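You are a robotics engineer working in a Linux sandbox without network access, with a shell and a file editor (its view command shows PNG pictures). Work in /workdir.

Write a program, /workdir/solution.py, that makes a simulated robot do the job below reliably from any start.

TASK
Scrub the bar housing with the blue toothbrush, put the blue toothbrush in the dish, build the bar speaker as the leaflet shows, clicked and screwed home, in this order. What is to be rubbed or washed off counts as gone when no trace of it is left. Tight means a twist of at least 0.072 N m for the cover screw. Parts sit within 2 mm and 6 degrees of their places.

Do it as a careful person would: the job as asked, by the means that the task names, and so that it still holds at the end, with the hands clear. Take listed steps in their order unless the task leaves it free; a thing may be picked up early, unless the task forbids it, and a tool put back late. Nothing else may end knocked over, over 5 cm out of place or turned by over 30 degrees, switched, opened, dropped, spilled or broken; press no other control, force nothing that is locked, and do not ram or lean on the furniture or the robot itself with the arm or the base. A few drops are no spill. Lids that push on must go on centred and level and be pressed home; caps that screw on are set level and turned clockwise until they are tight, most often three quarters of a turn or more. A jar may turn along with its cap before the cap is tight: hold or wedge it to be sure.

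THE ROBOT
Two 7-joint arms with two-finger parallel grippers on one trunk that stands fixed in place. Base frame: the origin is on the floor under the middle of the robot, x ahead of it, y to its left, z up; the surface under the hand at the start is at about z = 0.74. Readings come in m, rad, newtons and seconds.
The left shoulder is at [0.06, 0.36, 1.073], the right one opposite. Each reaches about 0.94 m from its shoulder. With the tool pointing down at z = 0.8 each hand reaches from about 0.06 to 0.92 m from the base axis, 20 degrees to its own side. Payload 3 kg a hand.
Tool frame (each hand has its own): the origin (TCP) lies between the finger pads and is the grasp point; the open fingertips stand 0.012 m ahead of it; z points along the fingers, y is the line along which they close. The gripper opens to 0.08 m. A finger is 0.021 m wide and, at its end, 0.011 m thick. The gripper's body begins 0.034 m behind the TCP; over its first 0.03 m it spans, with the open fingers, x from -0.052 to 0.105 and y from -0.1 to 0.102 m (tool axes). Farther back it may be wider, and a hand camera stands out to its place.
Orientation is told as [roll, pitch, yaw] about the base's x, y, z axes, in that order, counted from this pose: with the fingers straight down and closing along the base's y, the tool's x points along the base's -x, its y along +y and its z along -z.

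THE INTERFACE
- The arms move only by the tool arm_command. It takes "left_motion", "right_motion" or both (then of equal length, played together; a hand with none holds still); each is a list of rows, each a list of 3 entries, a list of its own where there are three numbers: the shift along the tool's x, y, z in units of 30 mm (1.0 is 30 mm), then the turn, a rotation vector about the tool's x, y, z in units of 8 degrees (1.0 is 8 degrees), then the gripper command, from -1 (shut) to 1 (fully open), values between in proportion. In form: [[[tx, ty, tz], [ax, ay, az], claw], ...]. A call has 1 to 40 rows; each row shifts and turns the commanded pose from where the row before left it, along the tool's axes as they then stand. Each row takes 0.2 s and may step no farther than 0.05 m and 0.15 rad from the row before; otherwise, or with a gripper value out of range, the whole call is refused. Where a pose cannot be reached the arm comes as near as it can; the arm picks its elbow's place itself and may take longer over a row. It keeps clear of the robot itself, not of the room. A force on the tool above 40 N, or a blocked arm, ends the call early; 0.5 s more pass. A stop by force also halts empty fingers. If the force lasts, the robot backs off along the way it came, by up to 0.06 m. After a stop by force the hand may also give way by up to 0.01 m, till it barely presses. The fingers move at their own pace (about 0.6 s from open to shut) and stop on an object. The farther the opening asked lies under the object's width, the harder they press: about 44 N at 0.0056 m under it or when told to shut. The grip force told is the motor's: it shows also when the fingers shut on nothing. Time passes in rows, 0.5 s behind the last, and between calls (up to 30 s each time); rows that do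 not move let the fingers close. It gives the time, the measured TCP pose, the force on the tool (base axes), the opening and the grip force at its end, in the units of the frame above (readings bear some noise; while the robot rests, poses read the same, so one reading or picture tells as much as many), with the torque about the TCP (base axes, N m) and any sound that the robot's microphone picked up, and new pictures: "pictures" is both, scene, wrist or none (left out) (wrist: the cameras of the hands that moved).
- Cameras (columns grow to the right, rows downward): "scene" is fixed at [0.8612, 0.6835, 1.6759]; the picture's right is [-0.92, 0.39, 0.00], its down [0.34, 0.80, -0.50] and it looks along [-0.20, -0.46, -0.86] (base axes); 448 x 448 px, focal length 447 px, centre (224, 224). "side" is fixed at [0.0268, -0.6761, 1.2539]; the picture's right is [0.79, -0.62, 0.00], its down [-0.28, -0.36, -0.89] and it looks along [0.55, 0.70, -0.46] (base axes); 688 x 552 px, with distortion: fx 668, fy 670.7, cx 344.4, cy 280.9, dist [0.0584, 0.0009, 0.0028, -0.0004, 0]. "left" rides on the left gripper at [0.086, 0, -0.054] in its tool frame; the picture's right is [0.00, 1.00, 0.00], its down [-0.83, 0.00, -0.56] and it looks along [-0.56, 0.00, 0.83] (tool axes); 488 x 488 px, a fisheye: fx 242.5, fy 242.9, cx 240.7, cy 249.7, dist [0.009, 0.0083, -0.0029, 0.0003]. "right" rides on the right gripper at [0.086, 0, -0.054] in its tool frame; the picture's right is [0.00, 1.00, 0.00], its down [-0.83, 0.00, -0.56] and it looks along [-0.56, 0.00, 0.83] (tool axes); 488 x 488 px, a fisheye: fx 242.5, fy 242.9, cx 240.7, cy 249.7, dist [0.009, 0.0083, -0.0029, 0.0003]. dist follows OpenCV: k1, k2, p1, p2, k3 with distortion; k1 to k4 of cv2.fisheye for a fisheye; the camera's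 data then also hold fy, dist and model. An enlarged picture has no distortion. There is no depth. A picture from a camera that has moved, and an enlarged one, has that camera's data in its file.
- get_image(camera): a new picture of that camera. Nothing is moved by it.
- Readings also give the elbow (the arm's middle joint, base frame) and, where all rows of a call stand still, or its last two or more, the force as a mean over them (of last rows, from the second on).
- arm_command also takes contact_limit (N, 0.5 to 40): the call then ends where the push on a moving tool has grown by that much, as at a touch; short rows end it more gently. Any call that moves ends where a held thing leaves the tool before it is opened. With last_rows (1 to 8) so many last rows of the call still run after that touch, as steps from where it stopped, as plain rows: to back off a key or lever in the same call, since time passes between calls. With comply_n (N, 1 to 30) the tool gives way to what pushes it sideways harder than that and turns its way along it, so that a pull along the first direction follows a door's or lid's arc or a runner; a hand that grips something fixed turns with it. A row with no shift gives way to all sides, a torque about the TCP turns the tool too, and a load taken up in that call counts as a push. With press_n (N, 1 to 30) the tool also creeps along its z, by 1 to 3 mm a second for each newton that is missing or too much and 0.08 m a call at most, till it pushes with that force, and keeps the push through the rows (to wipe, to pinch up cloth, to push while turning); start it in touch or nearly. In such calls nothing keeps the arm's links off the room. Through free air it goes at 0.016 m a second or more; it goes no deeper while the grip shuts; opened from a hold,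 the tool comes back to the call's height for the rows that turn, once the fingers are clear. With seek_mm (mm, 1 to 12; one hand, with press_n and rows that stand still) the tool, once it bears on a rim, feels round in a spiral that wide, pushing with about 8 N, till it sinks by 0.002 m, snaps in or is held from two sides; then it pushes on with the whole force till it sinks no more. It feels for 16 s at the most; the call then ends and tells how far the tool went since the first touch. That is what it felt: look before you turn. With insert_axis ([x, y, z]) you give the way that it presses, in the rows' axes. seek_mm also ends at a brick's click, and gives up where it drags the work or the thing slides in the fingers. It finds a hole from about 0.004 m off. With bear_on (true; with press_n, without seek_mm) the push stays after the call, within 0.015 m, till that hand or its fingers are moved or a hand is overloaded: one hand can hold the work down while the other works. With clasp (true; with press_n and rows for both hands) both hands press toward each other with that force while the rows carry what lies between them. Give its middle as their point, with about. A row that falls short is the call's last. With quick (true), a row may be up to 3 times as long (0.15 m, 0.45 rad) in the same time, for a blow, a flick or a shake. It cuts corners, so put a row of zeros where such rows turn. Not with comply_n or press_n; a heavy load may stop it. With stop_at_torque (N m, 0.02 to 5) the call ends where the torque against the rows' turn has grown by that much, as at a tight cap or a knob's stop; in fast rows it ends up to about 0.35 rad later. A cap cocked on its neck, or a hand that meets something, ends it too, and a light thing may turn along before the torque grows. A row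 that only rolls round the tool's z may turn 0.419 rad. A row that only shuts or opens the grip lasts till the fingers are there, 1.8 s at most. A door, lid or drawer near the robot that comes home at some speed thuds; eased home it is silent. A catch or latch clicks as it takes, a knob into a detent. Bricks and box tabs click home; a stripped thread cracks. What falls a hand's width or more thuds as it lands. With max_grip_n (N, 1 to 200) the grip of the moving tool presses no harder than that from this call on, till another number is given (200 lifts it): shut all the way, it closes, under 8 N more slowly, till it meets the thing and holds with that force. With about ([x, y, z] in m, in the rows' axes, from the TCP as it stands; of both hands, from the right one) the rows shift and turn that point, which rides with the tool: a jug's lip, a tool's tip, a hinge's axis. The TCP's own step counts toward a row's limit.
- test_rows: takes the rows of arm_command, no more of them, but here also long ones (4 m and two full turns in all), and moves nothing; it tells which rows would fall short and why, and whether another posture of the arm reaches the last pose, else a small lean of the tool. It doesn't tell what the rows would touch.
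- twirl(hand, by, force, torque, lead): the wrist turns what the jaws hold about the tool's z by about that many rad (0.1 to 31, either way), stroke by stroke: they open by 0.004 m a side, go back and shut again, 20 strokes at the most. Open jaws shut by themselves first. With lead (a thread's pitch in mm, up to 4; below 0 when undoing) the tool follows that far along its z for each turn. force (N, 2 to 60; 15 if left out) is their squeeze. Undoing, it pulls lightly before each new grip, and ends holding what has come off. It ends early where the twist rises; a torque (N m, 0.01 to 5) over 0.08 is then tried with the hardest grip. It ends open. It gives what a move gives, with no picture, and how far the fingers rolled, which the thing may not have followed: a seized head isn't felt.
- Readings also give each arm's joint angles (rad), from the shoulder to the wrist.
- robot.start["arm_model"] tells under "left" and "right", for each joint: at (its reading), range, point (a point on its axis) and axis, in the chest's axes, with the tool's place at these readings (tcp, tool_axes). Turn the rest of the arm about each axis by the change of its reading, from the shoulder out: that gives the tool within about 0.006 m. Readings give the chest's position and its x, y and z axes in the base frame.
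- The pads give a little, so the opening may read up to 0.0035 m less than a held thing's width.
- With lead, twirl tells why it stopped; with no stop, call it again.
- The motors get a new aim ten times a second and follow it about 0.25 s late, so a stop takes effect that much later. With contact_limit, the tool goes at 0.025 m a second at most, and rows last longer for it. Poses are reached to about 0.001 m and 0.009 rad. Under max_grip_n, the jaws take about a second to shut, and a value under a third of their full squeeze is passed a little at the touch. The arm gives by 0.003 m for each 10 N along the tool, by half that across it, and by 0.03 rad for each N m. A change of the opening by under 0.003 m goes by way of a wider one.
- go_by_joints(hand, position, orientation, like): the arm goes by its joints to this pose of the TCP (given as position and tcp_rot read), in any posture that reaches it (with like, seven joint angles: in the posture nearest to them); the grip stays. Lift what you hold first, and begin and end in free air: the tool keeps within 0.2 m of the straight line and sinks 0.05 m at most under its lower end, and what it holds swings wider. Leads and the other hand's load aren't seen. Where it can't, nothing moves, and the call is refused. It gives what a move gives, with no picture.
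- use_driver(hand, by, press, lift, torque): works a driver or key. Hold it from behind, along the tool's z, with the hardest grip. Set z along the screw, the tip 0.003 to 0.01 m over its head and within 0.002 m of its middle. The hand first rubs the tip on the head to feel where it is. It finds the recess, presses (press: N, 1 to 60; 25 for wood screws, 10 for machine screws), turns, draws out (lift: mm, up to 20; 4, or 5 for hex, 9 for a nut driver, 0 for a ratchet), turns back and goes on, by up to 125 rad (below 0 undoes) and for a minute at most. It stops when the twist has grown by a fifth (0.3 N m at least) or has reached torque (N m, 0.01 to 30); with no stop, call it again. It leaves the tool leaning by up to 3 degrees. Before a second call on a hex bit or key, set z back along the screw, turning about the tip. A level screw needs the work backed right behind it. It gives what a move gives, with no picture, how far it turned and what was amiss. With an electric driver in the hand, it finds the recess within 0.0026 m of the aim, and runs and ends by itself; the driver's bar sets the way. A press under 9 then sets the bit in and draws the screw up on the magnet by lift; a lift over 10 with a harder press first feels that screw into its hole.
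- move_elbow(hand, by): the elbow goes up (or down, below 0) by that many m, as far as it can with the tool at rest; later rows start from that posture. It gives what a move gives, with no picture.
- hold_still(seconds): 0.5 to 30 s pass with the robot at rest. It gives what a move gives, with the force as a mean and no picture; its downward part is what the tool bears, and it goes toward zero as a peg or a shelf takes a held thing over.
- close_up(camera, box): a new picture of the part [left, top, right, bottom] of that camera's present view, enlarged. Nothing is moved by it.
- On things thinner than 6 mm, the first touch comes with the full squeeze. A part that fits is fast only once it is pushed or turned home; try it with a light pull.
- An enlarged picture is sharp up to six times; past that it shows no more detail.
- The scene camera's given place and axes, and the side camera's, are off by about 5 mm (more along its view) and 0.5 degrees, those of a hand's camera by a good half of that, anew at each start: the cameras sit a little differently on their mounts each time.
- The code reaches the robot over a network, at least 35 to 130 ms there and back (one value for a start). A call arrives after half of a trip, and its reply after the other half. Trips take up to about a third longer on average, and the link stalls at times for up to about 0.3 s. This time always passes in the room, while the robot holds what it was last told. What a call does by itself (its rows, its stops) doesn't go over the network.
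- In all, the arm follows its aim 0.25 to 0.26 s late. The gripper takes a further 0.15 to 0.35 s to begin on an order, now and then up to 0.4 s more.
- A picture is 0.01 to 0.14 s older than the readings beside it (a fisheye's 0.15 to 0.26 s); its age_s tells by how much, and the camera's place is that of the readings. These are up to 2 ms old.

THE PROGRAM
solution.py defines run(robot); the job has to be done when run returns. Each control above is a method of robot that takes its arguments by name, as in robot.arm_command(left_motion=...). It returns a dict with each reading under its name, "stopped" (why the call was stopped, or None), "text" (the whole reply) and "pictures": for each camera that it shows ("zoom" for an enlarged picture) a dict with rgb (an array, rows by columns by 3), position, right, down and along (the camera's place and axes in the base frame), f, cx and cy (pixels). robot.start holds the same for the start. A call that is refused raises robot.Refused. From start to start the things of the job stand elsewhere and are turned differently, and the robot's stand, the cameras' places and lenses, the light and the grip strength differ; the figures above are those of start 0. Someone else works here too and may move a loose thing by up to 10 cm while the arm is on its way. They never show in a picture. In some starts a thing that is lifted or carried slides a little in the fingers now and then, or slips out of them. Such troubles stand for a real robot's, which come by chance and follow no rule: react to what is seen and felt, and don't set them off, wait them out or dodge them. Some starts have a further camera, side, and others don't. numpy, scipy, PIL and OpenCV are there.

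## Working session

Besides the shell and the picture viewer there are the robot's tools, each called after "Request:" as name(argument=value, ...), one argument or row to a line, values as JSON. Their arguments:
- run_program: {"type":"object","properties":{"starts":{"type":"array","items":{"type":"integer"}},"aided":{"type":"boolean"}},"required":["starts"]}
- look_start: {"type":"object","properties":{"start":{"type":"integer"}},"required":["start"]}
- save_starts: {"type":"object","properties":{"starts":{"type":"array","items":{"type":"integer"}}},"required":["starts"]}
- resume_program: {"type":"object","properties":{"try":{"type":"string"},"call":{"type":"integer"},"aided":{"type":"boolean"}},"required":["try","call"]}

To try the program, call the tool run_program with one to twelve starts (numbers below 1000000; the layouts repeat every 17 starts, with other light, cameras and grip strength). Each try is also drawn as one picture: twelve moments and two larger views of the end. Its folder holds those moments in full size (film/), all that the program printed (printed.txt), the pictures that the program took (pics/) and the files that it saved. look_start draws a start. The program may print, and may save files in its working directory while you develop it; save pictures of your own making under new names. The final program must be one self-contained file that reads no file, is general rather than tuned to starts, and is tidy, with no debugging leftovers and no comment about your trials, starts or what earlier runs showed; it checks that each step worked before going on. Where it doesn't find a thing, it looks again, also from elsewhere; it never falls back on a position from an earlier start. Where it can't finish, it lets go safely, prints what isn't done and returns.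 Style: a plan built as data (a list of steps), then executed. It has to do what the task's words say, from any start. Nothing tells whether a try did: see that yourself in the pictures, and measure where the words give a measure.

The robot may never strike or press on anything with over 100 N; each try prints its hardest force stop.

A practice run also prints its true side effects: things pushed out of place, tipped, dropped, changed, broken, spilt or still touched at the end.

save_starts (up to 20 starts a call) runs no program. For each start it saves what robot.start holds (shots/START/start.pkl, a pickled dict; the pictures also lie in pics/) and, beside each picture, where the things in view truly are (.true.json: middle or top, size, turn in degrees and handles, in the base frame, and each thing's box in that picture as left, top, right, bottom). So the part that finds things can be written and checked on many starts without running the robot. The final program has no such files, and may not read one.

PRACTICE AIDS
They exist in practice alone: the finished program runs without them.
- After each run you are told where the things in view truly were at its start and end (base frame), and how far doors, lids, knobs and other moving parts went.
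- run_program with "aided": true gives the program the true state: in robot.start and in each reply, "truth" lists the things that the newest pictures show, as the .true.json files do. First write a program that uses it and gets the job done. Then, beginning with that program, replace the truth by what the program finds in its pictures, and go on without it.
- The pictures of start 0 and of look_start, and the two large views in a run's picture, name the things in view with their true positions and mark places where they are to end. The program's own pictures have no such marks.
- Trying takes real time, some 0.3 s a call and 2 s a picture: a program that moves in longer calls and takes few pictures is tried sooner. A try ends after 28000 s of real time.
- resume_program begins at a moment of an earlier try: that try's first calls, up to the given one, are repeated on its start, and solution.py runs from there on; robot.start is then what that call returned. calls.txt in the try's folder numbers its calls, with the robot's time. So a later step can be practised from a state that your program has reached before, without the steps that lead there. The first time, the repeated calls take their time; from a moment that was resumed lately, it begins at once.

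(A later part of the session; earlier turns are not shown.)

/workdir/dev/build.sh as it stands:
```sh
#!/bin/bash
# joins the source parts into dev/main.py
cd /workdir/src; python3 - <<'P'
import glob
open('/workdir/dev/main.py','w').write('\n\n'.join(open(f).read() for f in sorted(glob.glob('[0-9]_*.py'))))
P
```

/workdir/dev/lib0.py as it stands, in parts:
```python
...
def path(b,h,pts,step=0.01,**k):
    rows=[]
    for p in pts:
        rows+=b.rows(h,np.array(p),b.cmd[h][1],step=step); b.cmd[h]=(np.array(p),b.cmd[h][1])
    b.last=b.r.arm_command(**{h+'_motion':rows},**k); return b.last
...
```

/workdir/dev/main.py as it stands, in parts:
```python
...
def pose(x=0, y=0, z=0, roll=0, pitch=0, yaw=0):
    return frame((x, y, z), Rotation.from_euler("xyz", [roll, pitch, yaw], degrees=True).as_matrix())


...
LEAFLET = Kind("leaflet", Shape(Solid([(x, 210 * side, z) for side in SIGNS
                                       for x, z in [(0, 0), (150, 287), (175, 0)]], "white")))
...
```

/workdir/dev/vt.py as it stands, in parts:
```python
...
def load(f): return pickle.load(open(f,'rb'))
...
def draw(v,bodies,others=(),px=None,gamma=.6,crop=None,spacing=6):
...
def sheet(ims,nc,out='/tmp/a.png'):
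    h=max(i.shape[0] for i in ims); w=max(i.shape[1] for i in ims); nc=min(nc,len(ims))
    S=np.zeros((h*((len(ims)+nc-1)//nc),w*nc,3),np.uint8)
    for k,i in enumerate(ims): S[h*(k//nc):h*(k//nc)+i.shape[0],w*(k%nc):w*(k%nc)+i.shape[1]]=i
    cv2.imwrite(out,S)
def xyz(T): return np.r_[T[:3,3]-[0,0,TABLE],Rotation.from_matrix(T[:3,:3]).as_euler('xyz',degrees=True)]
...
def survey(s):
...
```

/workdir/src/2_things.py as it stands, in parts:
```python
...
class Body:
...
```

```bash
cd /workdir; cat dev/vt.py; echo ------; cat dev/ts.py; echo -----; cat dev/lib0.py; echo ----; cat dev/viz.py; echo; cat solution.py | head -60
```

```text
"""vision tools for development"""
import sys,glob,pickle,time; sys.path.insert(0,'/workdir/dev')
from main import *
import main
from scipy.optimize import least_squares
np.set_printoptions(precision=2,suppress=True,linewidth=170)
def load(f): return pickle.load(open(f,'rb'))
CAL={'left':([-0.4,1,-1.2],[-2.1,-1.4,-0.5],[0.71,0.76,0.04]),'right':([0.9,-0.6,2.1],[1.7,0.9,-2.1],[1.78,-0.53,0.38])}
def camera_of(p):
    u,_,v=np.linalg.svd(np.array([p['right'],p['down'],p['along']]).T); return frame(p['position']*1000,u@v)
def old(f,hand=None,cal=True,opening=80,mat=None):
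    """a view from an earlier experiment on start 0"""
    p=load(f if f.endswith('.pkl') else '/workdir/runs/%s_start0/%s.pkl'%tuple(f.split('/')))
    hand=hand or p.get('hand') or ('left' if 'left' in f else 'right'); C=camera_of(p); m=MOUNT
    if cal:
        t,r,b=map(np.array,CAL[hand]); C=frame(b)@C; m=MOUNT@nudged(np.eye(4),np.r_[t,np.degrees(r/1000)]); p['cx']+=.5; p['cy']+=.5
    if 'open' in p: opening=p['open'][hand]*1000
    v=View(p,Eye(m,np.float32([-.2,.12,4.9]) if mat is None else mat),C@inv(MOUNT),opening); v.name=f[-14:]; v.raw=p
    return v
def draw(v,bodies,others=(),px=None,gamma=.6,crop=None,spacing=6):
    k=(px or 488)/488; o=np.zeros(2); im=v.rgb
    if crop:
        c,s=v.project(bodies[0].middle); h=crop*s; o=c-h; k=(px or 488)/2/h
    im=cv2.warpAffine(im,np.array([[k,0,-o[0]*k],[0,k,-o[1]*k]]),(px or 488,)*2,flags=cv2.INTER_CUBIC)
    im=(255*(np.clip(im[...,::-1],0,255)/255.)**gamma).astype(np.uint8).copy()
    for n,b in enumerate(bodies):
        P=v.outline(b,[*others,*[x for x in bodies if x is not b]],spacing/k)[0]
        if len(P):
            for u in (v.project(carried(b.pose,P))[0]-o)*k: cv2.circle(im,tuple((u*16).astype(int)),12,[(0,255,0),(255,0,255),(0,255,255)][n%3],-1,cv2.LINE_AA,4)
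    cv2.putText(im,getattr(v,'name',''),(2,12),0,0.45,(0,255,255)); return im
def sheet(ims,nc,out='/tmp/a.png'):
    h=max(i.shape[0] for i in ims); w=max(i.shape[1] for i in ims); nc=min(nc,len(ims))
    S=np.zeros((h*((len(ims)+nc-1)//nc),w*nc,3),np.uint8)
    for k,i in enumerate(ims): S[h*(k//nc):h*(k//nc)+i.shape[0],w*(k%nc):w*(k%nc)+i.shape[1]]=i
    cv2.imwrite(out,S)
def xyz(T): return np.r_[T[:3,3]-[0,0,TABLE],Rotation.from_matrix(T[:3,:3]).as_euler('xyz',degrees=True)]
def dims(make,d,groups,free=None,win=1.0,spread=(2,2,.01,.01,.01,2),sig=1.5):
    """fit dimensions d (dict) of the shape make(**d); groups = [(pose, views[, spread])]"""
    d=dict(d); d0=dict(d); free=free or list(d); groups=[list(g) for g in groups]
    for share in (1,1,.7,.5,.35,.3):
        S=make(**d); K=Kind('x',S); rows=[]; J=[]
        alts=[make(**{**d,k:d[k]+.02}) for k in free]
        def pts(shape,idx):
            e=np.vstack([s.edges for s in shape.solids]+shape.lines); return e
        # move samples with the nearest corner of the base shape
        def nodes(s): return np.vstack([np.array(x.src) for x in s.solids]+[l[:,:2].reshape(-1,3) for l in s.lines])
        N0=nodes(S); D=[(nodes(a)-N0)/.02 for a in alts]
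        E=np.vstack([s.edges for s in S.solids]+S.lines); cnt=np.ceil(norm(E[:,1]-E[:,0],axis=1)/1.2).astype(int); ei=np.repeat(np.arange(len(E)),cnt)
        own=np.concatenate([[i]*len(s.edges) for i,s in enumerate(S.solids)]+[[len(S.solids)+i]*len(l) for i,l in enumerate(S.lines)])
        nown=np.concatenate([[i]*len(s.src) for i,s in enumerate(S.solids)]+[[len(S.solids)+i]*2*len(l) for i,l in enumerate(S.lines)])
        from scipy.spatial import cKDTree
        tr=cKDTree(np.c_[N0,nown*1e3]); ia=tr.query(np.c_[E[:,0],own*1e3])[1]; ib=tr.query(np.c_[E[:,1],own*1e3])[1]; ts=cKDTree(S.edges[0])
        for gi,g in enumerate(groups):
            b=Body(K,g[0])
            for v in g[1]:
                P,Dd,L=v.outline(b,[])
                if not len(P): continue
                j,m,s,L,bl=edge_equations(v,b,frame(b.middle),P,Dd,L,win*share)
                e=ei[ts.query(P)[1]]; t=(norm(P-E[e,0],axis=1)/norm(E[e,1]-E[e,0],axis=1))[:,None]
                jd=np.stack([(((1-t)*x[ia[e]]+t*x[ib[e]])@b.pose[:3,:3].T*j[:,:3]).sum(1) for x in D],1)
                jj=np.zeros((len(P),6*len(groups))); jj[:,6*gi:6*gi+6]=j[:,:6]; rows.append((np.c_[jd,jj],m,s,L,bl))
        J,m,s,L,bl=map(np.concatenate,zip(*rows)); sp=np.r_[[sig]*len(free),np.concatenate([g[2] if len(g)>2 else spread for g in groups])]; x=np.zeros(J.shape[1])
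        for _ in range(6):
            w=s*L/40/bl**2/(1+((m-J@x)/np.maximum(bl,win*share/2))**2); A=(J.T*w)@J+np.diag(sp**-2.); x=np.linalg.solve(A,(J.T*w)@m)
        for k,dx in zip(free,x): d[k]+=dx
        for gi,g in enumerate(groups):
            c=frame(Body(K,g[0]).middle); g[0]=c@nudged(np.eye(4),x[len(free)+6*gi:][:6])@inv(c)@g[0]
    sd=np.sqrt(np.diag(inv(A)))
    print(', '.join('%s=%.2f(%.2f)'%(k,d[k],e) for k,e in zip(free,sd)),'| support %.2f'%((s*np.exp(-((m-J@x)/bl)**2/8))@L/L.sum()),*[xyz(g[0]) for g in groups])
    K=Kind('x',make(**d)); return [(Body(K,g[0]),g[1]) for g in groups]
_init=Solid.__init__
def _i(self,points,*a,**k): _init(self,points,*a,**k); self.src=np.array(points,float)
Solid.__init__=_i
def show(res,px=400,nc=4,**k): sheet([draw(v,[b],px=px,**k) for b,vs in res for v in vs],nc)
def mat_tint(p):
    t=tints(blurred(p['rgb'].astype(np.float32),1.5)); h,w=t.shape[:2]; t=t[::3,::3].reshape(-1,3)
    t=t[t[:,1]-t[:,0]>0.12]
    c=np.median(t,0)
    for _ in range(5): c=np.median(t[norm(t[:,:2]-c[:2],axis=1)<0.05],0)
    return c
def survey(s):
    d=glob.glob(f'/workdir/runs/00[89]_start{s}')[0]; st=load(f'/workdir/shots/{s}/start.pkl'); vs=[]; truth=[]
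    eyes={h:Eye(MOUNT,mat_tint(st['pictures'][h])) for h in ('left','right')}
    for k in range(10):
        p=load(f'{d}/s{k}.pkl'); v=View(p,eyes['left' if k<6 else 'right'],camera_of(p)@inv(MOUNT),80); v.name=f'L{s} s{k}'; v.raw=p; vs.append(v)
        for t in p['truth'] or []:
            if 'centre' in t and not any(t['name']==u['name'] and norm(np.subtract(t['centre'],u['centre']))<.004 for u in truth): truth.append(t)
    return vs,truth,p['H']*1000
------
import sys; sys.path.insert(0,'/workdir/dev')
from vt import *
for k in (BATTERY,GASKET,DRIVER,BOARD,PLUG,CLAMP,TUBE,FOOT,SCREW,BRUSH): k.grips=k.grips or (1,)
ORDER=[(NEST,1),(COVER,1),(TOOL_BLOCK,1),(LEAFLET,1),(DISH,1),(BOARD,1),(BRUSH,1),(BATTERY,1),(TUBE,2),(DRIVER,2),(CLAMP,2),(GASKET,2),(PLUG,1),(FOOT,2),(SCREW,4)]
for s in map(int,sys.argv[1:]):
    vs,truth,H=survey(s); known=[]; area=(H[:2]+(-130,-620),H[:2]+(520,600))
    area=mat_area(vs,area); print(s,'mat',(area-H[:2]).ravel())
    for kind,n in ORDER:
        t=time.time(); fs=search(kind,vs,area,known,n)
        print(s,'%-12s %.1fs'%(kind.name,time.time()-t),*['| %s e%.2f c%.2f q%.2f'%(np.round(xyz(f.body.pose)-np.r_[H[:2],0,0,0,0]).astype(int),f.edges,f.colour,f.quality) for f in fs[:n+1]],flush=True)
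        known+=[f.body for f in fs[:n] if f.good]
        if kind is TOOL_BLOCK: known+=[Body(ELECTRIC_DRIVER,frame(H+(205,-293,6))),Body(HAND_DRIVER,frame(H+(205,-377,6)))]
    pickle.dump([(b.kind.name,b.pose) for b in known],open(f'/tmp/known{s}.pkl','wb'))
-----
import numpy as np, cv2, pickle, time
from scipy.spatial.transform import Rotation as Rot
np.set_printoptions(precision=4,suppress=True,linewidth=160)
R0=np.diag([-1.,1,-1])
def rot(rpy): return Rot.from_euler('xyz',rpy).as_matrix()@R0
def rpy(R): return Rot.from_matrix(R@R0.T).as_euler('xyz')
class B:
    def __init__(s,robot):
        s.r=robot; s.last=robot.start
        if 'left_position' not in s.last: s.last=robot.hold_still(seconds=0.5)
        s.claw={'left':1.,'right':1.}
        for h in s.claw: s.claw[h]=1. if s.last[h+'_grip_force']<2 and s.last[h+'_opening']>0.078 else (-1. if s.last[h+'_grip_force']>2 else s.last[h+'_opening']/0.04-1)
        s.cmd={h:s.pose(h) for h in s.claw}
    def pose(s,h): return np.array(s.last[h+'_position']),rot(s.last[h+'_tcp_rot'])
    def rows(s,h,p,R,claw=None,step=0.04,astep=0.13):
        p0,Ra=s.cmd[h]
        rv=Rot.from_matrix(Ra.T@R).as_rotvec()
        n=int(max(1,np.ceil(np.linalg.norm(p-p0)/step),np.ceil(np.linalg.norm(rv)/astep)))
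        if claw is not None: s.claw[h]=claw
        out=[]
        for i in range(n):
            Ri=Ra@Rot.from_rotvec(rv*i/n).as_matrix()
            out.append([list(Ri.T@(p-p0)/n/0.03),list(rv/n/np.radians(8)),s.claw[h]])
        return out
    def go(s,h,p=None,R=None,claw=None,step=0.04,tail=0,**k):
        p=s.cmd[h][0] if p is None else np.array(p,float)
        if R is None: R=s.cmd[h][1]
        rows=s.rows(h,p,R,claw,step)+[[[0,0,0],[0,0,0],s.claw[h]]]*tail
        s.cmd[h]=(p,R)
        while rows:
            s.last=s.r.arm_command(**{h+'_motion':rows[:40]},**k); rows=rows[40:]
            if s.last['stopped']:
                ('as much' in s.last['stopped']) or print('STOP',s.last['stopped']); s.cmd[h]=s.pose(h); break
        return s.last
    def err(s,h):
        p,R=s.pose(h); return (p-s.cmd[h][0])*1000, Rot.from_matrix(R@s.cmd[h][1].T).as_rotvec()*1000
def save(pic,name):
    cv2.imwrite(name+'.png',pic['rgb'][...,::-1]); pickle.dump(pic,open(name+'.pkl','wb'))
def project(pic,P):
    P=np.atleast_2d(P)-pic['position']
    x,y,z=P@pic['right'],P@pic['down'],P@pic['along']
    if pic.get('model')=='fisheye':
        r=np.hypot(x,y); th=np.arctan2(r,z); k=pic['dist']
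        d=th*(1+k[0]*th**2+k[1]*th**4+k[2]*th**6+k[3]*th**8)/np.maximum(r,1e-12)
        return np.c_[pic['cx']+pic['f']*x*d,pic['cy']+pic['fy']*y*d]
    return np.c_[pic['cx']+pic['f']*x/z,pic['cy']+pic.get('fy',pic['f'])*y/z]
def ray(pic,uv):
    uv=np.atleast_2d(np.array(uv,float))
    a=(uv[:,0]-pic['cx'])/pic['f']; b=(uv[:,1]-pic['cy'])/pic.get('fy',pic['f'])
    if pic.get('model')=='fisheye':
        rd=np.hypot(a,b); th=rd.copy(); k=pic['dist']
        for _ in range(10): th=rd/(1+k[0]*th**2+k[1]*th**4+k[2]*th**6+k[3]*th**8)
        s=np.sin(th)/np.maximum(rd,1e-12); d=np.c_[a*s,b*s,np.cos(th)]
    else: d=np.c_[a,b,np.ones_like(a)]
    d=d@np.array([pic['right'],pic['down'],pic['along']])
    return d/np.linalg.norm(d,axis=1,keepdims=True)
def onz(pic,uv,z):
    d=ray(pic,uv); return pic['position']+d*((z-pic['position'][2])/d[:,2])[:,None]
def zoom_at(robot,h,cam,P,half):
    u,v=project(cam,np.array(P))[0]
    u,v=np.clip([u,v],half+1,487-half)
    r=robot.close_up(camera=h,box=[int(u-half),int(v-half),int(u+half),int(v+half)])
    z=r['pictures']['zoom']; z['truth']=r.get('truth')
    return z
CAMP=np.array([0.086,0,-0.054]); CAMA=np.array([-0.5626,0,0.8268])
def view_pose(P,dist,pitch=0.598,yaw=0.,roll=0.):
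    R=rot([roll,pitch,yaw]); c=np.array(P)-R@CAMA*dist
    return c-R@CAMP,R
def still(b,h,P,size,name,wait=1.2):
    robot=b.r
    if wait: b.last=robot.hold_still(seconds=wait)
    p,R=b.pose(h); Rc=R@np.array([[0,1,0],[-0.8268,0,-0.5626],CAMA]).T
    cam=dict(f=242.5,fy=242.9,cx=240.7,cy=249.7,dist=[0.009,0.0083,-0.0029,0.0003],model='fisheye'); cam['position']=p+R@CAMP; cam['right'],cam['down'],cam['along']=Rc.T
    half=np.clip(size/2/np.linalg.norm(cam['position']-P)*242,36,120)
    z=zoom_at(robot,h,cam,P,half); z['hand']=h; z['tcp']={k:b.pose(k) for k in ('left','right')}; z['open']={k:b.last[k+'_opening'] for k in ('left','right')}; save(z,name)
    return z
def shot(b,h,P,size,name,dist=0.17,pitch=0.598,yaw=0,safe=0.88):
    p,R=view_pose(P,dist,pitch,yaw)
    c=b.cmd[h][0]; zs=max(safe,p[2])
    if c[2]<safe: b.go(h,[c[0],c[1],safe])
    b.go(h,[p[0],p[1],zs],R)
    if p[2]<zs: b.go(h,p,R)
    return still(b,h,P,size,name)
def T_(p,R=None):
    T=np.eye(4); T[:3,3]=p
    if R is not None: T[:3,:3]=R
    return T
def E_(r=0,p=0,y=0): return Rot.from_euler('xyz',[r,p,y],degrees=True).as_matrix()
def brief(r,h):
    extra=[l for l in r['text'].split('\n') if not l.startswith(('left_','right_','chest','time_s')) and 'joints allow' not in l]
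    print('  t',r['time_s'],np.array(r[h+'_position'])*1000,r[h+'_tcp_rot'],'F',r[h+'_force'],'T',r[h+'_torque'],'o',r[h+'_opening'],r[h+'_grip_force'],extra)
def goT(b,h,T,**k): return b.go(h,T[:3,3],T[:3,:3],**k)
def path(b,h,pts,step=0.01,**k):
    rows=[]
    for p in pts:
        rows+=b.rows(h,np.array(p),b.cmd[h][1],step=step); b.cmd[h]=(np.array(p),b.cmd[h][1])
    b.last=b.r.arm_command(**{h+'_motion':rows},**k); return b.last
def claw(w): return w/0.04-1
def sidepic(b,P,half,name,cam='side'):
    if not hasattr(b,'cams'): b.cams={}
    if cam not in b.cams: b.cams[cam]=pickle.load(open('/workdir/shots/0/start.pkl','rb'))['pictures'][cam]
    c=b.cams[cam]; u,v=project(c,np.array(P))[0]
    z=b.r.close_up(camera=cam,box=[int(u-half),int(v-half),int(u+half),int(v+half)])['pictures']['zoom']; save(z,name); return z
def force(b,h,t=1.0):
    b.last=b.r.hold_still(seconds=t); return np.array(b.last[h+'_force'])
def settle(b,h,T,n=3,tol=0.3,verbose=False):
    for i in range(n):
        p,R=b.pose(h); e=T[:3,3]-p; w=Rot.from_matrix(T[:3,:3]@R.T).as_rotvec()
        if verbose>1: print('   e',np.round(e*1000,1),np.round(w*1000))
        if np.abs(e).max()<tol/1000 and np.abs(w).max()<0.004: break
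        b.go(h,b.cmd[h][0]+e,Rot.from_rotvec(w).as_matrix()@b.cmd[h][1],tail=2)
    p,R=b.pose(h)
    if verbose: print('   E',np.round((T[:3,3]-p)*1000,1),np.round(Rot.from_matrix(T[:3,:3]@R.T).as_rotvec()*1000))
def up(T,d): return T_([0,0,d])@T
def short(r,h,tag=''):
    extra=[l[:110] for l in r['text'].split('\n') if not l.startswith(('left_','right_','chest','time_s','stops so far')) and 'joints allow' not in l and 'changed by as much' not in l]
    print(' ',tag,np.array(r[h+'_position'])*1000,'F',r[h+'_force'],'o',r[h+'_opening'],r[h+'_grip_force'],'TOUCH' if r['stopped'] and 'as much' in r['stopped'] else '',*extra)
def travel(b,h,T,z=0.9,**k):
    c=b.cmd[h][0]
    if c[2]<z: b.go(h,[c[0],c[1],z])
    b.go(h,[T[0,3],T[1,3],max(z,T[2,3])],T[:3,:3],**k)
    if T[2,3]<z: goT(b,h,T)
def pick(b,h,P,w,z=0.9,**k):
    travel(b,h,up(P,0.03),z,claw=claw(w)); goT(b,h,P,step=0.015); settle(b,h,P,verbose=True); b.go(h,claw=-1,**k); short(b.last,h,'grip')
def down(b,h,d,**k):
    b.go(h,b.cmd[h][0]-[0,0,d],**k); return b.last
def press(b,h,f,n=8,**k):
    ax=list(b.cmd[h][1].T@[0,0,-1.])
    b.last=b.r.arm_command(**{h+'_motion':[[[0,0,0],[0,0,0],b.claw[h]]]*n},press_n=f,insert_axis=ax,**k); b.cmd[h]=b.pose(h); short(b.last,h,'press%g'%f)
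H0=np.array([0.515,0.07,0.74])
def HT(x,y,z,yaw=0): return T_(H0+np.array([x,y,z])/1000,E_(y=yaw))
def GG(x,y,z,yaw=0,tilt=0): return T_(np.array([x,y,z])/1000,E_(y=yaw)@E_(p=tilt)@R0)
def seat(b,h,P,name,hover=0.012,forces=(5,12,25),w=None,seek=0,look=True):
    travel(b,h,up(P,hover)); settle(b,h,up(P,hover))
    if look: still(b,h,P[:3,3]-[0,0,0.015],0.08,name+'a')
    b.go(h,b.cmd[h][0]-[0,0,hover+0.003],step=0.002,contact_limit=3); short(b.last,h,name+' target z %.1f'%(P[2,3]*1000))
    for f in forces: press(b,h,f,**(dict(seek_mm=seek) if seek else {}))
    if w:
        b.go(h,claw=claw(w)); down(b,h,-0.06); still(b,h,P[:3,3]-[0,0,0.015],0.08,name+'b')
def tug(b,h):
    c=b.cmd[h][0]; b.go(h,c+[0,0,0.003],step=0.001,contact_limit=4); short(b.last,h,'tug'); b.go(h,c)
def yaw_of(R):
    y=np.degrees(np.arctan2(-R[0,1],R[1,1])); return (y+225)%360-225
def travel(b,h,T,z=0.9,**k):
    c,R=b.cmd[h]
    if c[2]<z: b.go(h,[c[0],c[1],z])
    y0,y1=yaw_of(R),yaw_of(T[:3,:3]); e=np.array([T[0,3],T[1,3],max(z,T[2,3])])
    if abs(y1-y0)>150: b.go(h,(b.cmd[h][0]+e)/2,E_(y=(y0+y1)/2)@R0)
    b.go(h,e,T[:3,:3],**k)
    assert np.linalg.norm(b.pose(h)[0]-e)<0.01, b.last['text']
    if T[2,3]<z: goT(b,h,T)
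def true(b,name,cam='scene'):
    t=b.r.get_image(camera=cam)['truth']
    t=t['things'] if isinstance(t,dict) else t
    return [x for x in t if x['name']==name]
def house(b):
    t=true(b,'bar housing')
    if t: H0[:2]=t[0]['centre'][:2]
    print('H',H0)
class Spy:
    def __init__(s,r): s.r=r; s.start=r.start; s.Refused=r.Refused
    def __getattr__(s,n):
        def f(**k):
            x=getattr(s.r,n)(**k)
            for l in x['text'].split('\n'):
                if any(w in l for w in ('sound','click','heard','thud','crack')): print('   SOUND',l[:200])
            return x
        return f
def unload(b,h):
    F=force(b,h,0.5); b.cmd[h]=b.pose(h); b.go(h,b.cmd[h][0]+F*[0.00015,0.00015,0.0003]); b.cmd[h]=b.pose(h); short(b.last,h,'unload from %s'%F)
def tug(b,h):
    unload(b,h); c=b.cmd[h][0]; b.go(h,c+[0,0,0.005],step=0.001,contact_limit=4); short(b.last,h,'tug'); b.go(h,c,step=0.002,contact_limit=4); short(b.last,h,'back')
def resync(b,h,T):
    for i in range(3): b.cmd[h]=b.pose(h); goT(b,h,T,tail=2)
    print('resync',b.err(h))
----
import sys,glob; sys.path.insert(0,'/workdir/dev')
from lib0 import *
def load(f): return pickle.load(open(f,'rb'))
def rect(pic,O,U,V,ur,vr,px=488,grid=10,gamma=0.7):
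    """picture rectified on the plane O+u*U+v*V; u to the right, v downward; ranges in mm; ticks labelled"""
    O,U,V=map(np.array,(O,U,V)); s=px/max(abs(ur[1]-ur[0]),abs(vr[1]-vr[0]))
    us=ur[0]+(np.arange(int(abs(ur[1]-ur[0])*s))+0.)/s*np.sign(ur[1]-ur[0]); vs=vr[0]+(np.arange(int(abs(vr[1]-vr[0])*s))+0.)/s*np.sign(vr[1]-vr[0])
    A,Bv=np.meshgrid(us,vs); P=O+(A.ravel()[:,None]*U+Bv.ravel()[:,None]*V)/1000
    uv=project(pic,P).reshape(A.shape+(2,)).astype(np.float32)
    im=cv2.remap(pic['rgb'],uv[...,0],uv[...,1],cv2.INTER_CUBIC)[...,::-1]
    im=(255*(im/255.)**gamma).astype(np.uint8).copy(); ov=im.copy()
    for u in np.arange(np.ceil(min(ur)/grid)*grid,max(ur),grid):
        x=int(round(abs(u-ur[0])*s)); cv2.line(ov,(x,0),(x,9999),(0,255,255),1); cv2.putText(im,'%g'%u,(x+1,10),0,0.33,(0,255,255)); cv2.putText(ov,'%g'%u,(x+1,10),0,0.33,(0,255,255))
    for v in np.arange(np.ceil(min(vr)/grid)*grid,max(vr),grid):
        y=int(round(abs(v-vr[0])*s)); cv2.line(ov,(0,y),(9999,y),(0,255,255),1); cv2.putText(im,'%g'%v,(0,y-2),0,0.33,(0,255,255)); cv2.putText(ov,'%g'%v,(0,y-2),0,0.33,(0,255,255))
    return cv2.addWeighted(im,0.75,ov,0.25,0)
def sheet(ims,nc,out='/tmp/a.png'):
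    h=max(i.shape[0] for i in ims); w=max(i.shape[1] for i in ims)
    S=np.zeros((h*((len(ims)+nc-1)//nc),w*nc,3),np.uint8)
    for k,i in enumerate(ims): S[h*(k//nc):h*(k//nc)+i.shape[0],w*(k%nc):w*(k%nc)+i.shape[1]]=i
    cv2.imwrite(out,S)
CAL={'left':([-0.4,1,-1.2],[-2.1,-1.4,-0.5],[0.71,0.76,0.04]),'right':([0.9,-0.6,2.1],[1.7,0.9,-2.1],[1.78,-0.53,0.38])}
def fix(pic,h=None):
    h=h or pic['hand']; t,r,b=[np.array(a)/1000 for a in CAL[h]]
    Rc=np.array([pic['right'],pic['down'],pic['along']]).T; q=dict(pic)
    q['position']=pic['position']+Rc@t+b; q['right'],q['down'],q['along']=(Rc@Rot.from_rotvec(r).as_matrix()).T
    return q
def lf(n): return fix(load(n+'.pkl'))
X,Y,Z=np.eye(3)

import sys, os
sys.path.insert(0,'/workdir/dev')
from lib0 import *
def run(robot):
    b=B(Spy(robot)); L,Rt='left','right'
    def st():
        t=robot.get_image(camera='side')['truth']
        return [x.get('yaw') for x in (t['things'] if isinstance(t,dict) else t) if x['name'] in ('cover screw',) and x['centre'][2]>0.76 and x['centre'][0]<0.5]
    q=(0.4753,-0.112)
    P=T_([q[0],q[1]+0.0003,0.782+0.166+0.005],rot([0,0,0.3]))
    goT(b,Rt,up(P,0.03)); goT(b,Rt,P,step=0.01); settle(b,Rt,P)
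    print(st())
    b.last=b.r.use_driver(hand=Rt,by=-1.0,press=20,lift=0); print(b.last['right_position'],b.last['right_tcp_rot'],b.last['text'].split('stops so far')[1][25:].replace('\n',';'),st())
    for i in range(22):
        z=[[0,0,0],[0,0,0],-1]
        r=b.r.arm_command(right_motion=[[[0,0,0],[0,0,0.25],-1]]*2+[z]*3,press_n=15,comply_n=2) if False else b.r.arm_command(right_motion=[[[0,0,0],[0,0,0.25],-1]]*2+[z]*3,press_n=15)
        T=[r['right_torque'][2]]+[b.r.hold_still(seconds=0.5)['right_torque'][2] for _ in range(5)]
        print(round(np.degrees(r['right_tcp_rot'][2])),r['right_position'][2],r['right_force'][2],'%.3f'%np.mean(T),st(),r['stopped'])
```

View /workdir/start0/pics/000_side.png

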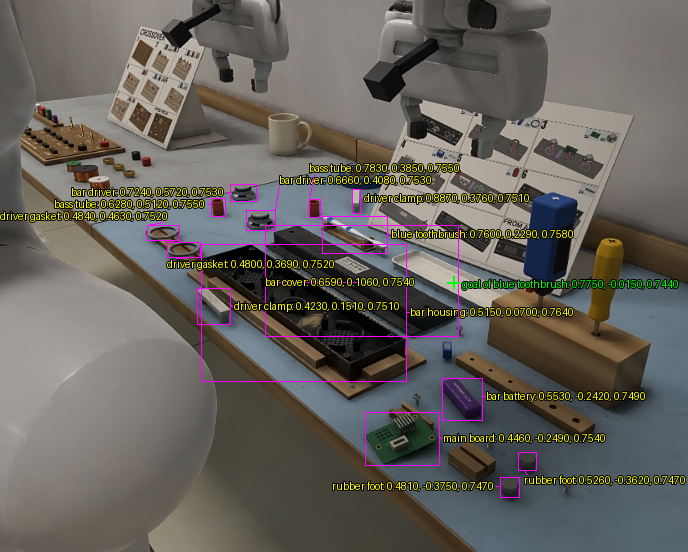

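View /workdir/start0/pics/000_scene.png

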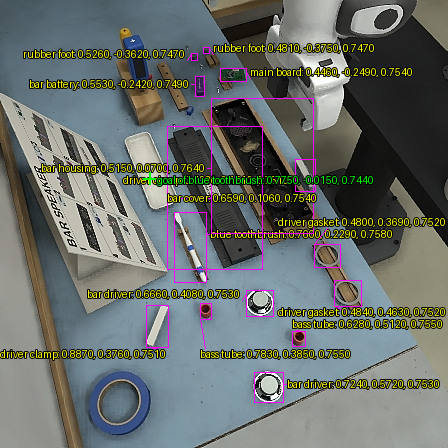

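```bash
cd /workdir; export OMP_NUM_THREADS=1 OPENBLAS_NUM_THREADS=1; bash dev/build.sh; cat > /tmp/t1.py <<'E'
import sys; sys.path.insert(0,'/workdir/dev')
from vt import *
vs,truth,H=survey(0)
L=Body(LEAFLET,pose(855.2,57.8,740,yaw=7))
sheet([draw(v,[L],px=360) for v in vs],5)
for v in vs: print(v.name, xyz(v.camera), v.focal)
st=load('/workdir/shots/0/start.pkl'); print(st.keys()); print(st['arm_model']['left'])
E
python3 /tmp/t1.py
```

```text
L0 s0 [598.   507.9  345.1  171.51  -0.01  89.97] 465.2
L0 s1 [598.   507.9  345.1  171.51  -0.01  89.97] 485.4
L0 s2 [598.2  270.5  345.2  171.49  -0.03  89.97] 465.2
L0 s3 [598.2  270.5  345.2  171.49  -0.03  89.97] 485.4
L0 s4 [597.6   71.6  347.4  171.51  -0.02  89.95] 465.2
L0 s5 [597.7   71.6  347.4  171.51  -0.02  89.95] 485.4
L0 s6 [ 597.9  -151.1   346.3   171.3    -0.09   89.94] 463.8
L0 s7 [ 597.9  -151.1   346.3   171.3    -0.09   89.94] 486.7
L0 s8 [ 598.6  -393.2   346.2   171.3    -0.1    89.92] 464.1
L0 s9 [ 598.6  -393.2   346.2   171.3    -0.1    89.92] 486.7
dict_keys(['stopped', 'text', 'time_s', 'left_position', 'left_tcp_rot', 'left_force', 'left_torque', 'left_opening', 'left_grip_force', 'left_joint angles', 'left_elbow', 'right_position', 'right_tcp_rot', 'right_force', 'right_torque', 'right_opening', 'right_grip_force', 'right_joint angles', 'right_elbow', 'chest position', 'chest axes', 'pictures', 'arm_model'])
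{'at': [0.26267, -0.16616, 0.08622, 2.25235, 0.01623, 1.05558, 0.33842], 'range': [[-2.86234, 2.86234], [-1.72788, 1.72788], [-2.86234, 2.86234], [0.10472, 3.03687], [-2.86234, 2.86234], [-0.57596, 3.12414], [-3.64774, 2.07694]], 'point': [[0.06, 0.36, 0.0], [0.06, 0.36, 0.0], [0.0095, 0.3736, 0.3116], [0.086, 0.3457, 0.3252], [0.4388, 0.2195, 0.2076], [0.4388, 0.2195, 0.2076], [0.5217, 0.1902, 0.1005]], 'axis': [[0.0, 0.0, -1.0], [0.2597, 0.9657, 0.0], [0.1597, -0.043, -0.9862], [0.3408, 0.94, 0.0142], [-0.8201, 0.2899, 0.4933], [0.3333, 0.9428, 0.0002], [0.0005, -0.0004, 1.0]], 'slides': [False, False, False, False, False, False, False], 'tcp': [0.5217, 0.1903, 0.0005], 'tool_axes': [[-1.0, 0.0014, 0.0005], [0.0014, 1.0, 0.0004], [-0.0005, 0.0004, -1.0]]}
```

View /tmp/a.png

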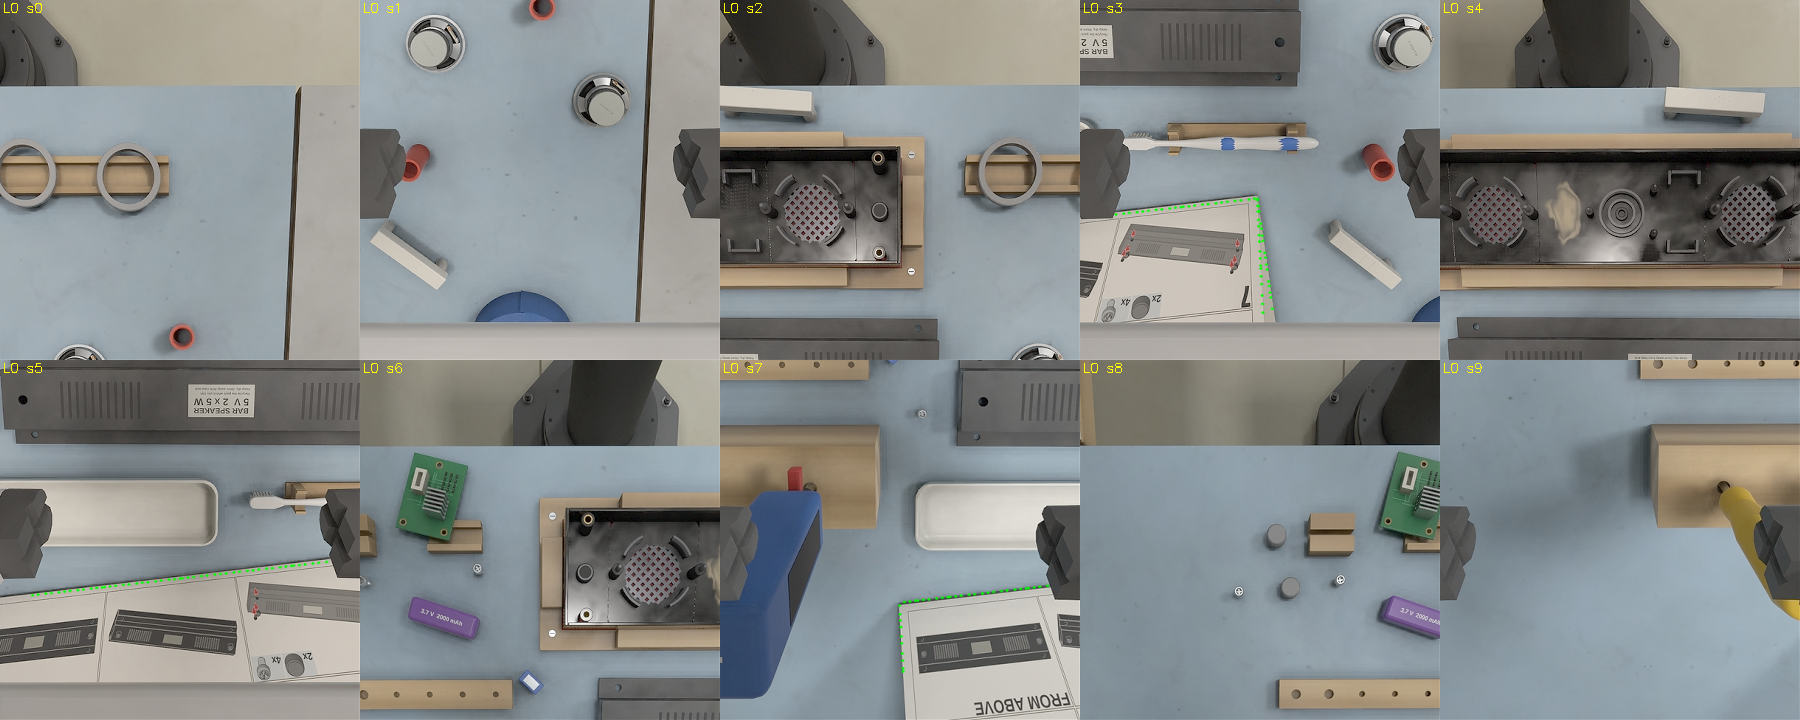

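```bash
cd /workdir; ls runs; ls runs/020_start0 | head -30; for r in 020 021 022 023 024; do echo == $r; head -c 1800 runs/${r}_start0/printed.txt; done; tail -3 runs/028_start0/calls.txt | cut -c1-200
```

```text
002_start0
003_start0
004_start0
005_start0
006_start0
007_start0
008_start0
008_start1
008_start2
008_start3
008_start4
008_start5
008_start6
008_start7
008_start8
009_start10
009_start11
009_start12
009_start13
009_start14
009_start15
009_start16
009_start9
010_start0
011_start0
012_start0
013_start0
014_start0
015_start0
016_start0
017_start0
018_start0
019_start0
020_start0
021_start0
022_start0
023_start0
024_start0
025_start0
026_start0
027_start0
028_start0
029_start0
030_start0
031_start0
032_start0
033_start0
034_start0
035_start0
036_start0
calls.txt
film
film.png
pics
printed.txt
s0.pkl
s0.png
s1.pkl
s1.png
s2.pkl
s2.png
s3.pkl
s3.png
s4.pkl
s4.png
s5.pkl
s5.png
solution.py
== 020
   e [ 0.9 -1.7 -2.9] [-1. -2.  1.]
   e [-0.4  0.5  1. ] [-1. -2.  1.]
   e [0.1 1.3 0.9] [-1. -2.  1.]
   E [-0.4  0.3 -0.2] [ 2.  6. -5.]
  grip [ 549.5 -257.5  761.2] F [0.4, 0.7, 0.3] o 0.0207 44.0 
   e [-0.7 -0.7 -2.3] [-2. -0. -2.]
   e [0.3 0.8 0.4] [-2.  0.  0.]
   e [ 0.1 -0.3  0.7] [-2. -0. -2.]
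   E [ 0.4  0.4 -0.2] [ 7. -4.  9.]
STOP stopped in row 8 (right hand): the force on the tool changed by as much as was asked; the commanded pose now lies on the row's line, as far along as the tool got
  target z 773.5 [498.7 125.8 774.1] F [0.0, -0.6, -0.4] o 0.0207 43.6 TOUCH
  press5 [499.4 126.6 774. ] F [-2.1, -2.1, 6.4] o 0.0207 44.1 
  press15 [499.6 126.9 773.9] F [-4.1, -3.1, 15.7] o 0.0207 44.1 
  open [499.5 126.9 774.1] F [-0.2, 0.5, -0.9] o 0.0258 0.0 
   e [ 0.6 -3.   0. ] [ 0. -5. -2.]
   e [ 0.3 -0.3  0.1] [ 4.  4. -2.]
   e [ 0.4 -0.2  0.2] [-4.  7. -2.]
   E [0.6 0.7 0.2] [ 2. -5.  7.]
  grip [479.7 368.5 760.4] F [0.1, 0.0, -0.7] o 0.0568 44.1 
   e [ 0.1 -3.8 -0.4] [-0.  2. -4.]
   e [1.5 0.  1.3] [0. 0. 3.]
   e [-0.4  0.7 -1. ] [0. 0. 5.]
   E [ 0.3  0.4 -0.1] [ 0.  0. -4.]
STOP stopped in row 12 (left hand): the force on the tool changed by as much as was asked; the commanded pose now lies on the row's line, as far along as the tool got
  target z 763.5 [514.3 188.1 770.9] F [0.8, -0.1, 1.2] o 0.0568 44.1 TOUCH
  open [514.3 188.1 770.9] F [0.7, -0.3, 0.7] o 0.0619 0.2 
   e [-0.1  1.  -0.1] [ 0.  0. -5.]
   e [ 0.5 -0.2 -0.4] [0. 0. 3.]
   e [ 0.5 -0.2 -0.3] [0. 0. 3.]
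   E [-0.3  0.2  0.6] [ 0.  0. -6.]
  grip [484.5 463.4 759.9] F [-0.4, -0.5, -0.4] o 0.0566 44.1 
   e [ 1.8 -0.8 -1.3] [-0. -2.  0.]
   e [-1.4  0.5  0.4] [-2. -4.  0.]
   e [-1.2  0.4  0.4] [2. 5. 0.]
   E [0.1 0.  0.2] [-2. -4. -1.]
STOP stopped in row 11 (left hand): the f== 021
   E [14.  45.7  0.3] [  -2.   -3. -316.]
  grip [652.6 362.7 765.7] F [-0.3, 0.1, 1.0] o 0.0 33.6 
  d0 target z 783.5 [654.7 362.1 782.1] F [-0.1, -0.7, -0.5] o 0.0 33.2 
  press5 [654.7 362.4 765.5] F [0.4, 0.4, 0.8] o 0.0 33.5 
  press15 [654.8 362.4 752.1] F [-4.8, 2.7, 16.0] o 0.0 33.6 
  tug [654.8 362.3 752.2] F [0.9, -1.4, 1.9] o 0.0 33.3 TOUCH
   E [ 73.9 202.5  -0.3] [ -11.   10. -317.]
  grip [650.4 369.6 766.1] F [0.0, -0.5, 0.4] o 0.0 33.8 
  d1 target z 783.5 [657.6 360.  779. ] F [0.7, -0.6, -0.2] o 0.0 34.2 
  press5 [657.7 360.5 762.7] F [-1.1, -0.7, -0.5] o 0.0 34.4 
  press15 [658.1 360.6 752.4] F [-4.3, 2.7, 16.2] o 0.0 34.5 
  tug [658.  360.6 752.5] F [-0.2, -0.1, 0.9] o 0.0 34.1 TOUCH
   E [ 0.5 -0.2 -0.5] [ 1. -4. -3.]
  grip [ 458.8 -243.1  766.9] F [0.0, 0.1, -0.5] o 0.0143 43.6 
  e target z 783.1 [507.8  82.7 789.9] F [-0.3, -0.4, 0.1] o 0.0143 43.7 TOUCH
  press5 [508.   83.  789.9] F [-0.6, -0.6, 4.7] o 0.0143 44.4 
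  press12 [508.4  83.7 790. ] F [0.4, -1.4, 12.7] o 0.0143 44.2 
  press25 [508.6  84.1 789.7] F [-3.7, -5.0, 23.9] o 0.0143 44.3 
  tug [507.6  83.6 789.8] F [0.0, -0.3, 1.2] o 0.0143 43.9 TOUCH
== 022
   E [ 0.6  0.6 -0.1] [ 5.  2. -0.]
  grip [666.2 407.9 766.4] F [-1.1, -0.9, 1.3] o 0.0346 44.4 
  d0 target z 783.5 [515.1 187.7 784.5] F [0.7, 0.0, 0.7] o 0.0346 44.3 TOUCH
  press5 [515.3 187.6 784.4] F [-0.9, -0.5, 6.4] o 0.0346 44.1 
  press15 [515.4 187.5 784.2] F [-3.8, 1.7, 12.9] o 0.0346 43.5 
  tug [515.2 187.8 784.3] F [0.2, -0.2, 0.4] o 0.0346 43.5 TOUCH
   E [-0.7 -0.9  0.6] [ 3. -0.  5.]
  grip [724.3 572.3 766.2] F [0.1, 0.2, 2.0] o 0.0347 43.8 
  d1 target z 783.5 [515.1 -47.9 786.6] F [0.0, 0.3, -1.8] o 0.0348 43.8 TOUCH
  press5 [515.8 -47.5 784.2] F [-1.4, 0.8, 4.0] o 0.0348 43.2 
  press15 [516.  -47.7 784.1] F [-2.2, 1.4, 10.7] o 0.0348 44.7 
  tug [516.2 -47.8 784.2] F [0.8, 0.1, -0.1] o 0.0348 44.2 TOUCH
   E [ 0.5 -0.2 -0.1] [ 1.  1. -8.]
  grip [ 458.6 -243.1  766.7] F [-0.6, 0.8, -0.4] o 0.0149 43.9 
  e target z 783.1 [505.2  83.2 783.6] F [-0.1, 1.4, 0.0] o 0.0149 43.7 TOUCH
  press12 [504.   81.  783.5] F [0.1, 1.5, 0.4] o 0.0149 44.1  the right tool went since the first touch: [-0.001, -0.0018, 0.0] stopped in row 8 (right hand): it sank and bears again, or is held from two sides; the commanded pose is now t
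  press25 [504.4  84.5 783.3] F [-0.8, 0.0, 1.5] o 0.0149 44.1  the right tool went since the first touch: [0.0001, 0.0035, -0.0001] stopped in row 8 (right hand): it sank and bears again, or is held from two sides; the commanded pose is now t
  tug [504.7  85.  786. ] F [0.0, -0.9, -0.5] o 0.0149 44.6 
== 023
STOP stopped in row 2 (right hand): the force on the tool passed its limit at 49 N (the readings are from after the stop); the commanded pose is now the measured one
STOP stopped in row 2 (right hand): the force on the tool passed its limit at 43 N (the readings are from after the stop); the commanded pose is now the measured one
   E [ -3.8  -0.1 -11. ] [ 7. 55. 13.]
  grip [ 617.5 -158.9  773. ] F [-0.7, -0.2, 1.3] o 0.0 33.8 
H [0.515 0.071 0.74 ]
  a target z 789.5 [526.5  63.5 787.1] F [0.1, -0.2, 0.5] o 0.0 34.2 TOUCH
  press5 [526.6  63.4 787.1] F [-1.6, -1.8, 4.5] o 0.0 33.7 
  press10 [526.8  63.5 787. ] F [-4.0, -3.3, 11.2] o 0.0 34.0 
  press20 [527.   63.5 786.9] F [-6.4, -4.0, 18.8] o 0.0 33.9 
  press30 [527.1  63.6 786.7] F [-7.6, -7.1, 29.4] o 0.0 34.4 
  tug [527.1  63.1 787. ] F [0.9, 0.4, 1.4] o 0.0 34.0 TOUCH
   E [ 0.6 -0.6 -0.3] [-7.  2. -8.]
  grip [425.5 150.1 762.2] F [-0.7, 0.1, 4.2] o 0.0145 44.0 
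H [0.514 0.071 0.74 ]
  c0 target z 792.3 [514.3 188.8 799.2] F [-0.2, 0.3, -0.8] o 0.0149 43.9 TOUCH
  press5 [515.1 188.6 795.9] F [-1.8, 0.1, 3.6] o 0.0149 44.1 
  press10 [515.2 188.6 795.9] F [-3.9, 1.4, 9.4] o 0.0149 44.5 
  press20 [515.4 188.6 795.8] F [-7.2, 2.6, 20.2] o 0.0149 43.3 
  press30 [515.6 188.5 795.8] F [-9.9, 3.2, 28.0] o 0.0149 43.3 
  tug [515.8 188.7 795.9] F [-0.9, 0.1, 2.1] o 0.0149 44.1 TOUCH
Traceback (most recent call last):
  File "solution.py", line 15, in run
    pick(b,L,T_(p,E_(y=yaw))@G,0.03)
    ~~~~^^^^^^^^^^^^^^^^^^^^^^^^^^^^
  File "/workdir/dev/lib0.py", line 124, in pick
    travel(b,h,up(P,0.03)== 024
H [0.515 0.071 0.74 ]
  a target z 789.5 [526.4  63.1 794.2] F [-0.7, -0.4, -0.7] o 0.0205 43.8 TOUCH
  press5 [527.2  63.7 793. ] F [0.1, -0.9, 5.3] o 0.0205 43.9 
   SOUND heard: snap
  press10 [526.9  64.1 789.2] F [-3.0, -1.6, 11.6] o 0.0205 44.0  heard: snap
  press20 [527.2  64.2 789. ] F [-6.0, -4.3, 20.0] o 0.0205 44.0 
  press30 [527.3  64.3 788.8] F [-8.9, -7.4, 29.8] o 0.0205 44.0 
  unload from [-8.7 -7.7 29.7] [527.1  63.9 789.1] F [0.2, 1.2, 10.7] o 0.0205 43.6 
  tug [526.4  62.9 789.2] F [1.1, 1.3, 2.9] o 0.0205 44.2 
  back [526.2  62.6 789.3] F [1.1, 1.8, 2.0] o 0.0205 43.6 TOUCH
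   E [ 0.7 -0.9  0.5] [-5.  0. -4.]
  grip [425.9 149.4 765. ] F [-0.2, -0.9, 0.4] o 0.0148 44.2 
H [0.515 0.07  0.74 ]
  c0 target z 794.3 [515.2 187.6 803.5] F [-0.5, 0.9, 0.1] o 0.0148 43.8 TOUCH
  press5 [515.4 188.6 795.8] F [-1.8, 0.8, 4.2] o 0.0148 44.1 
  press10 [515.5 188.5 795.8] F [-3.3, 1.2, 10.4] o 0.0148 43.5 
  press20 [515.7 188.5 795.7] F [-6.0, 1.0, 20.9] o 0.0148 44.0 
  press30 [516.2 188.4 795.8] F [-10.0, 4.5, 31.1] o 0.0148 44.1 
  unload from [-8.7  2.5 29.6] [516.2 188.5 795.9] F [0.4, -0.2, 8.4] o 0.0148 44.0 
  tug [514.3 188.7 798. ] F [1.3, 0.9, -1.5] o 0.0148 44.5 
  back [514.4 188.6 795.9] F [-0.6, -0.4, 0.3] o 0.0148 44.1 TOUCH
   E [-0.3 -0.1 -0.7] [-1. -1. -5.]
  grip [887.3 376.1 764.7] F [0.1, 0.1, 0.4] o 0.0149 44.5 
H [0.515 0.071 0.74 ]
  c1 target z 794.3 [515.4 -47.7 798.7] F [0.6, 0.4, 0.7] o 0.0148 44.0 TOUCH
  press5 [515.5 -47.8 798.5] F [-1.7, 0.6, 6.8] o 0.0148 43.8 
  press10 [515.6 -47.9 798.5] F [-1.9, 1.9, 8.3] o 0.0148 44.0 
  press20 [515.8 -48.  798.3] F [0.3, -0.8, 10.0] o 0.0148 43.6 
  press30 [515.9 -48.  798.3] F [-8.5, 4454 654.6 s arm_command
455 656.4 s hold_still
456 656.5 s close_up
```

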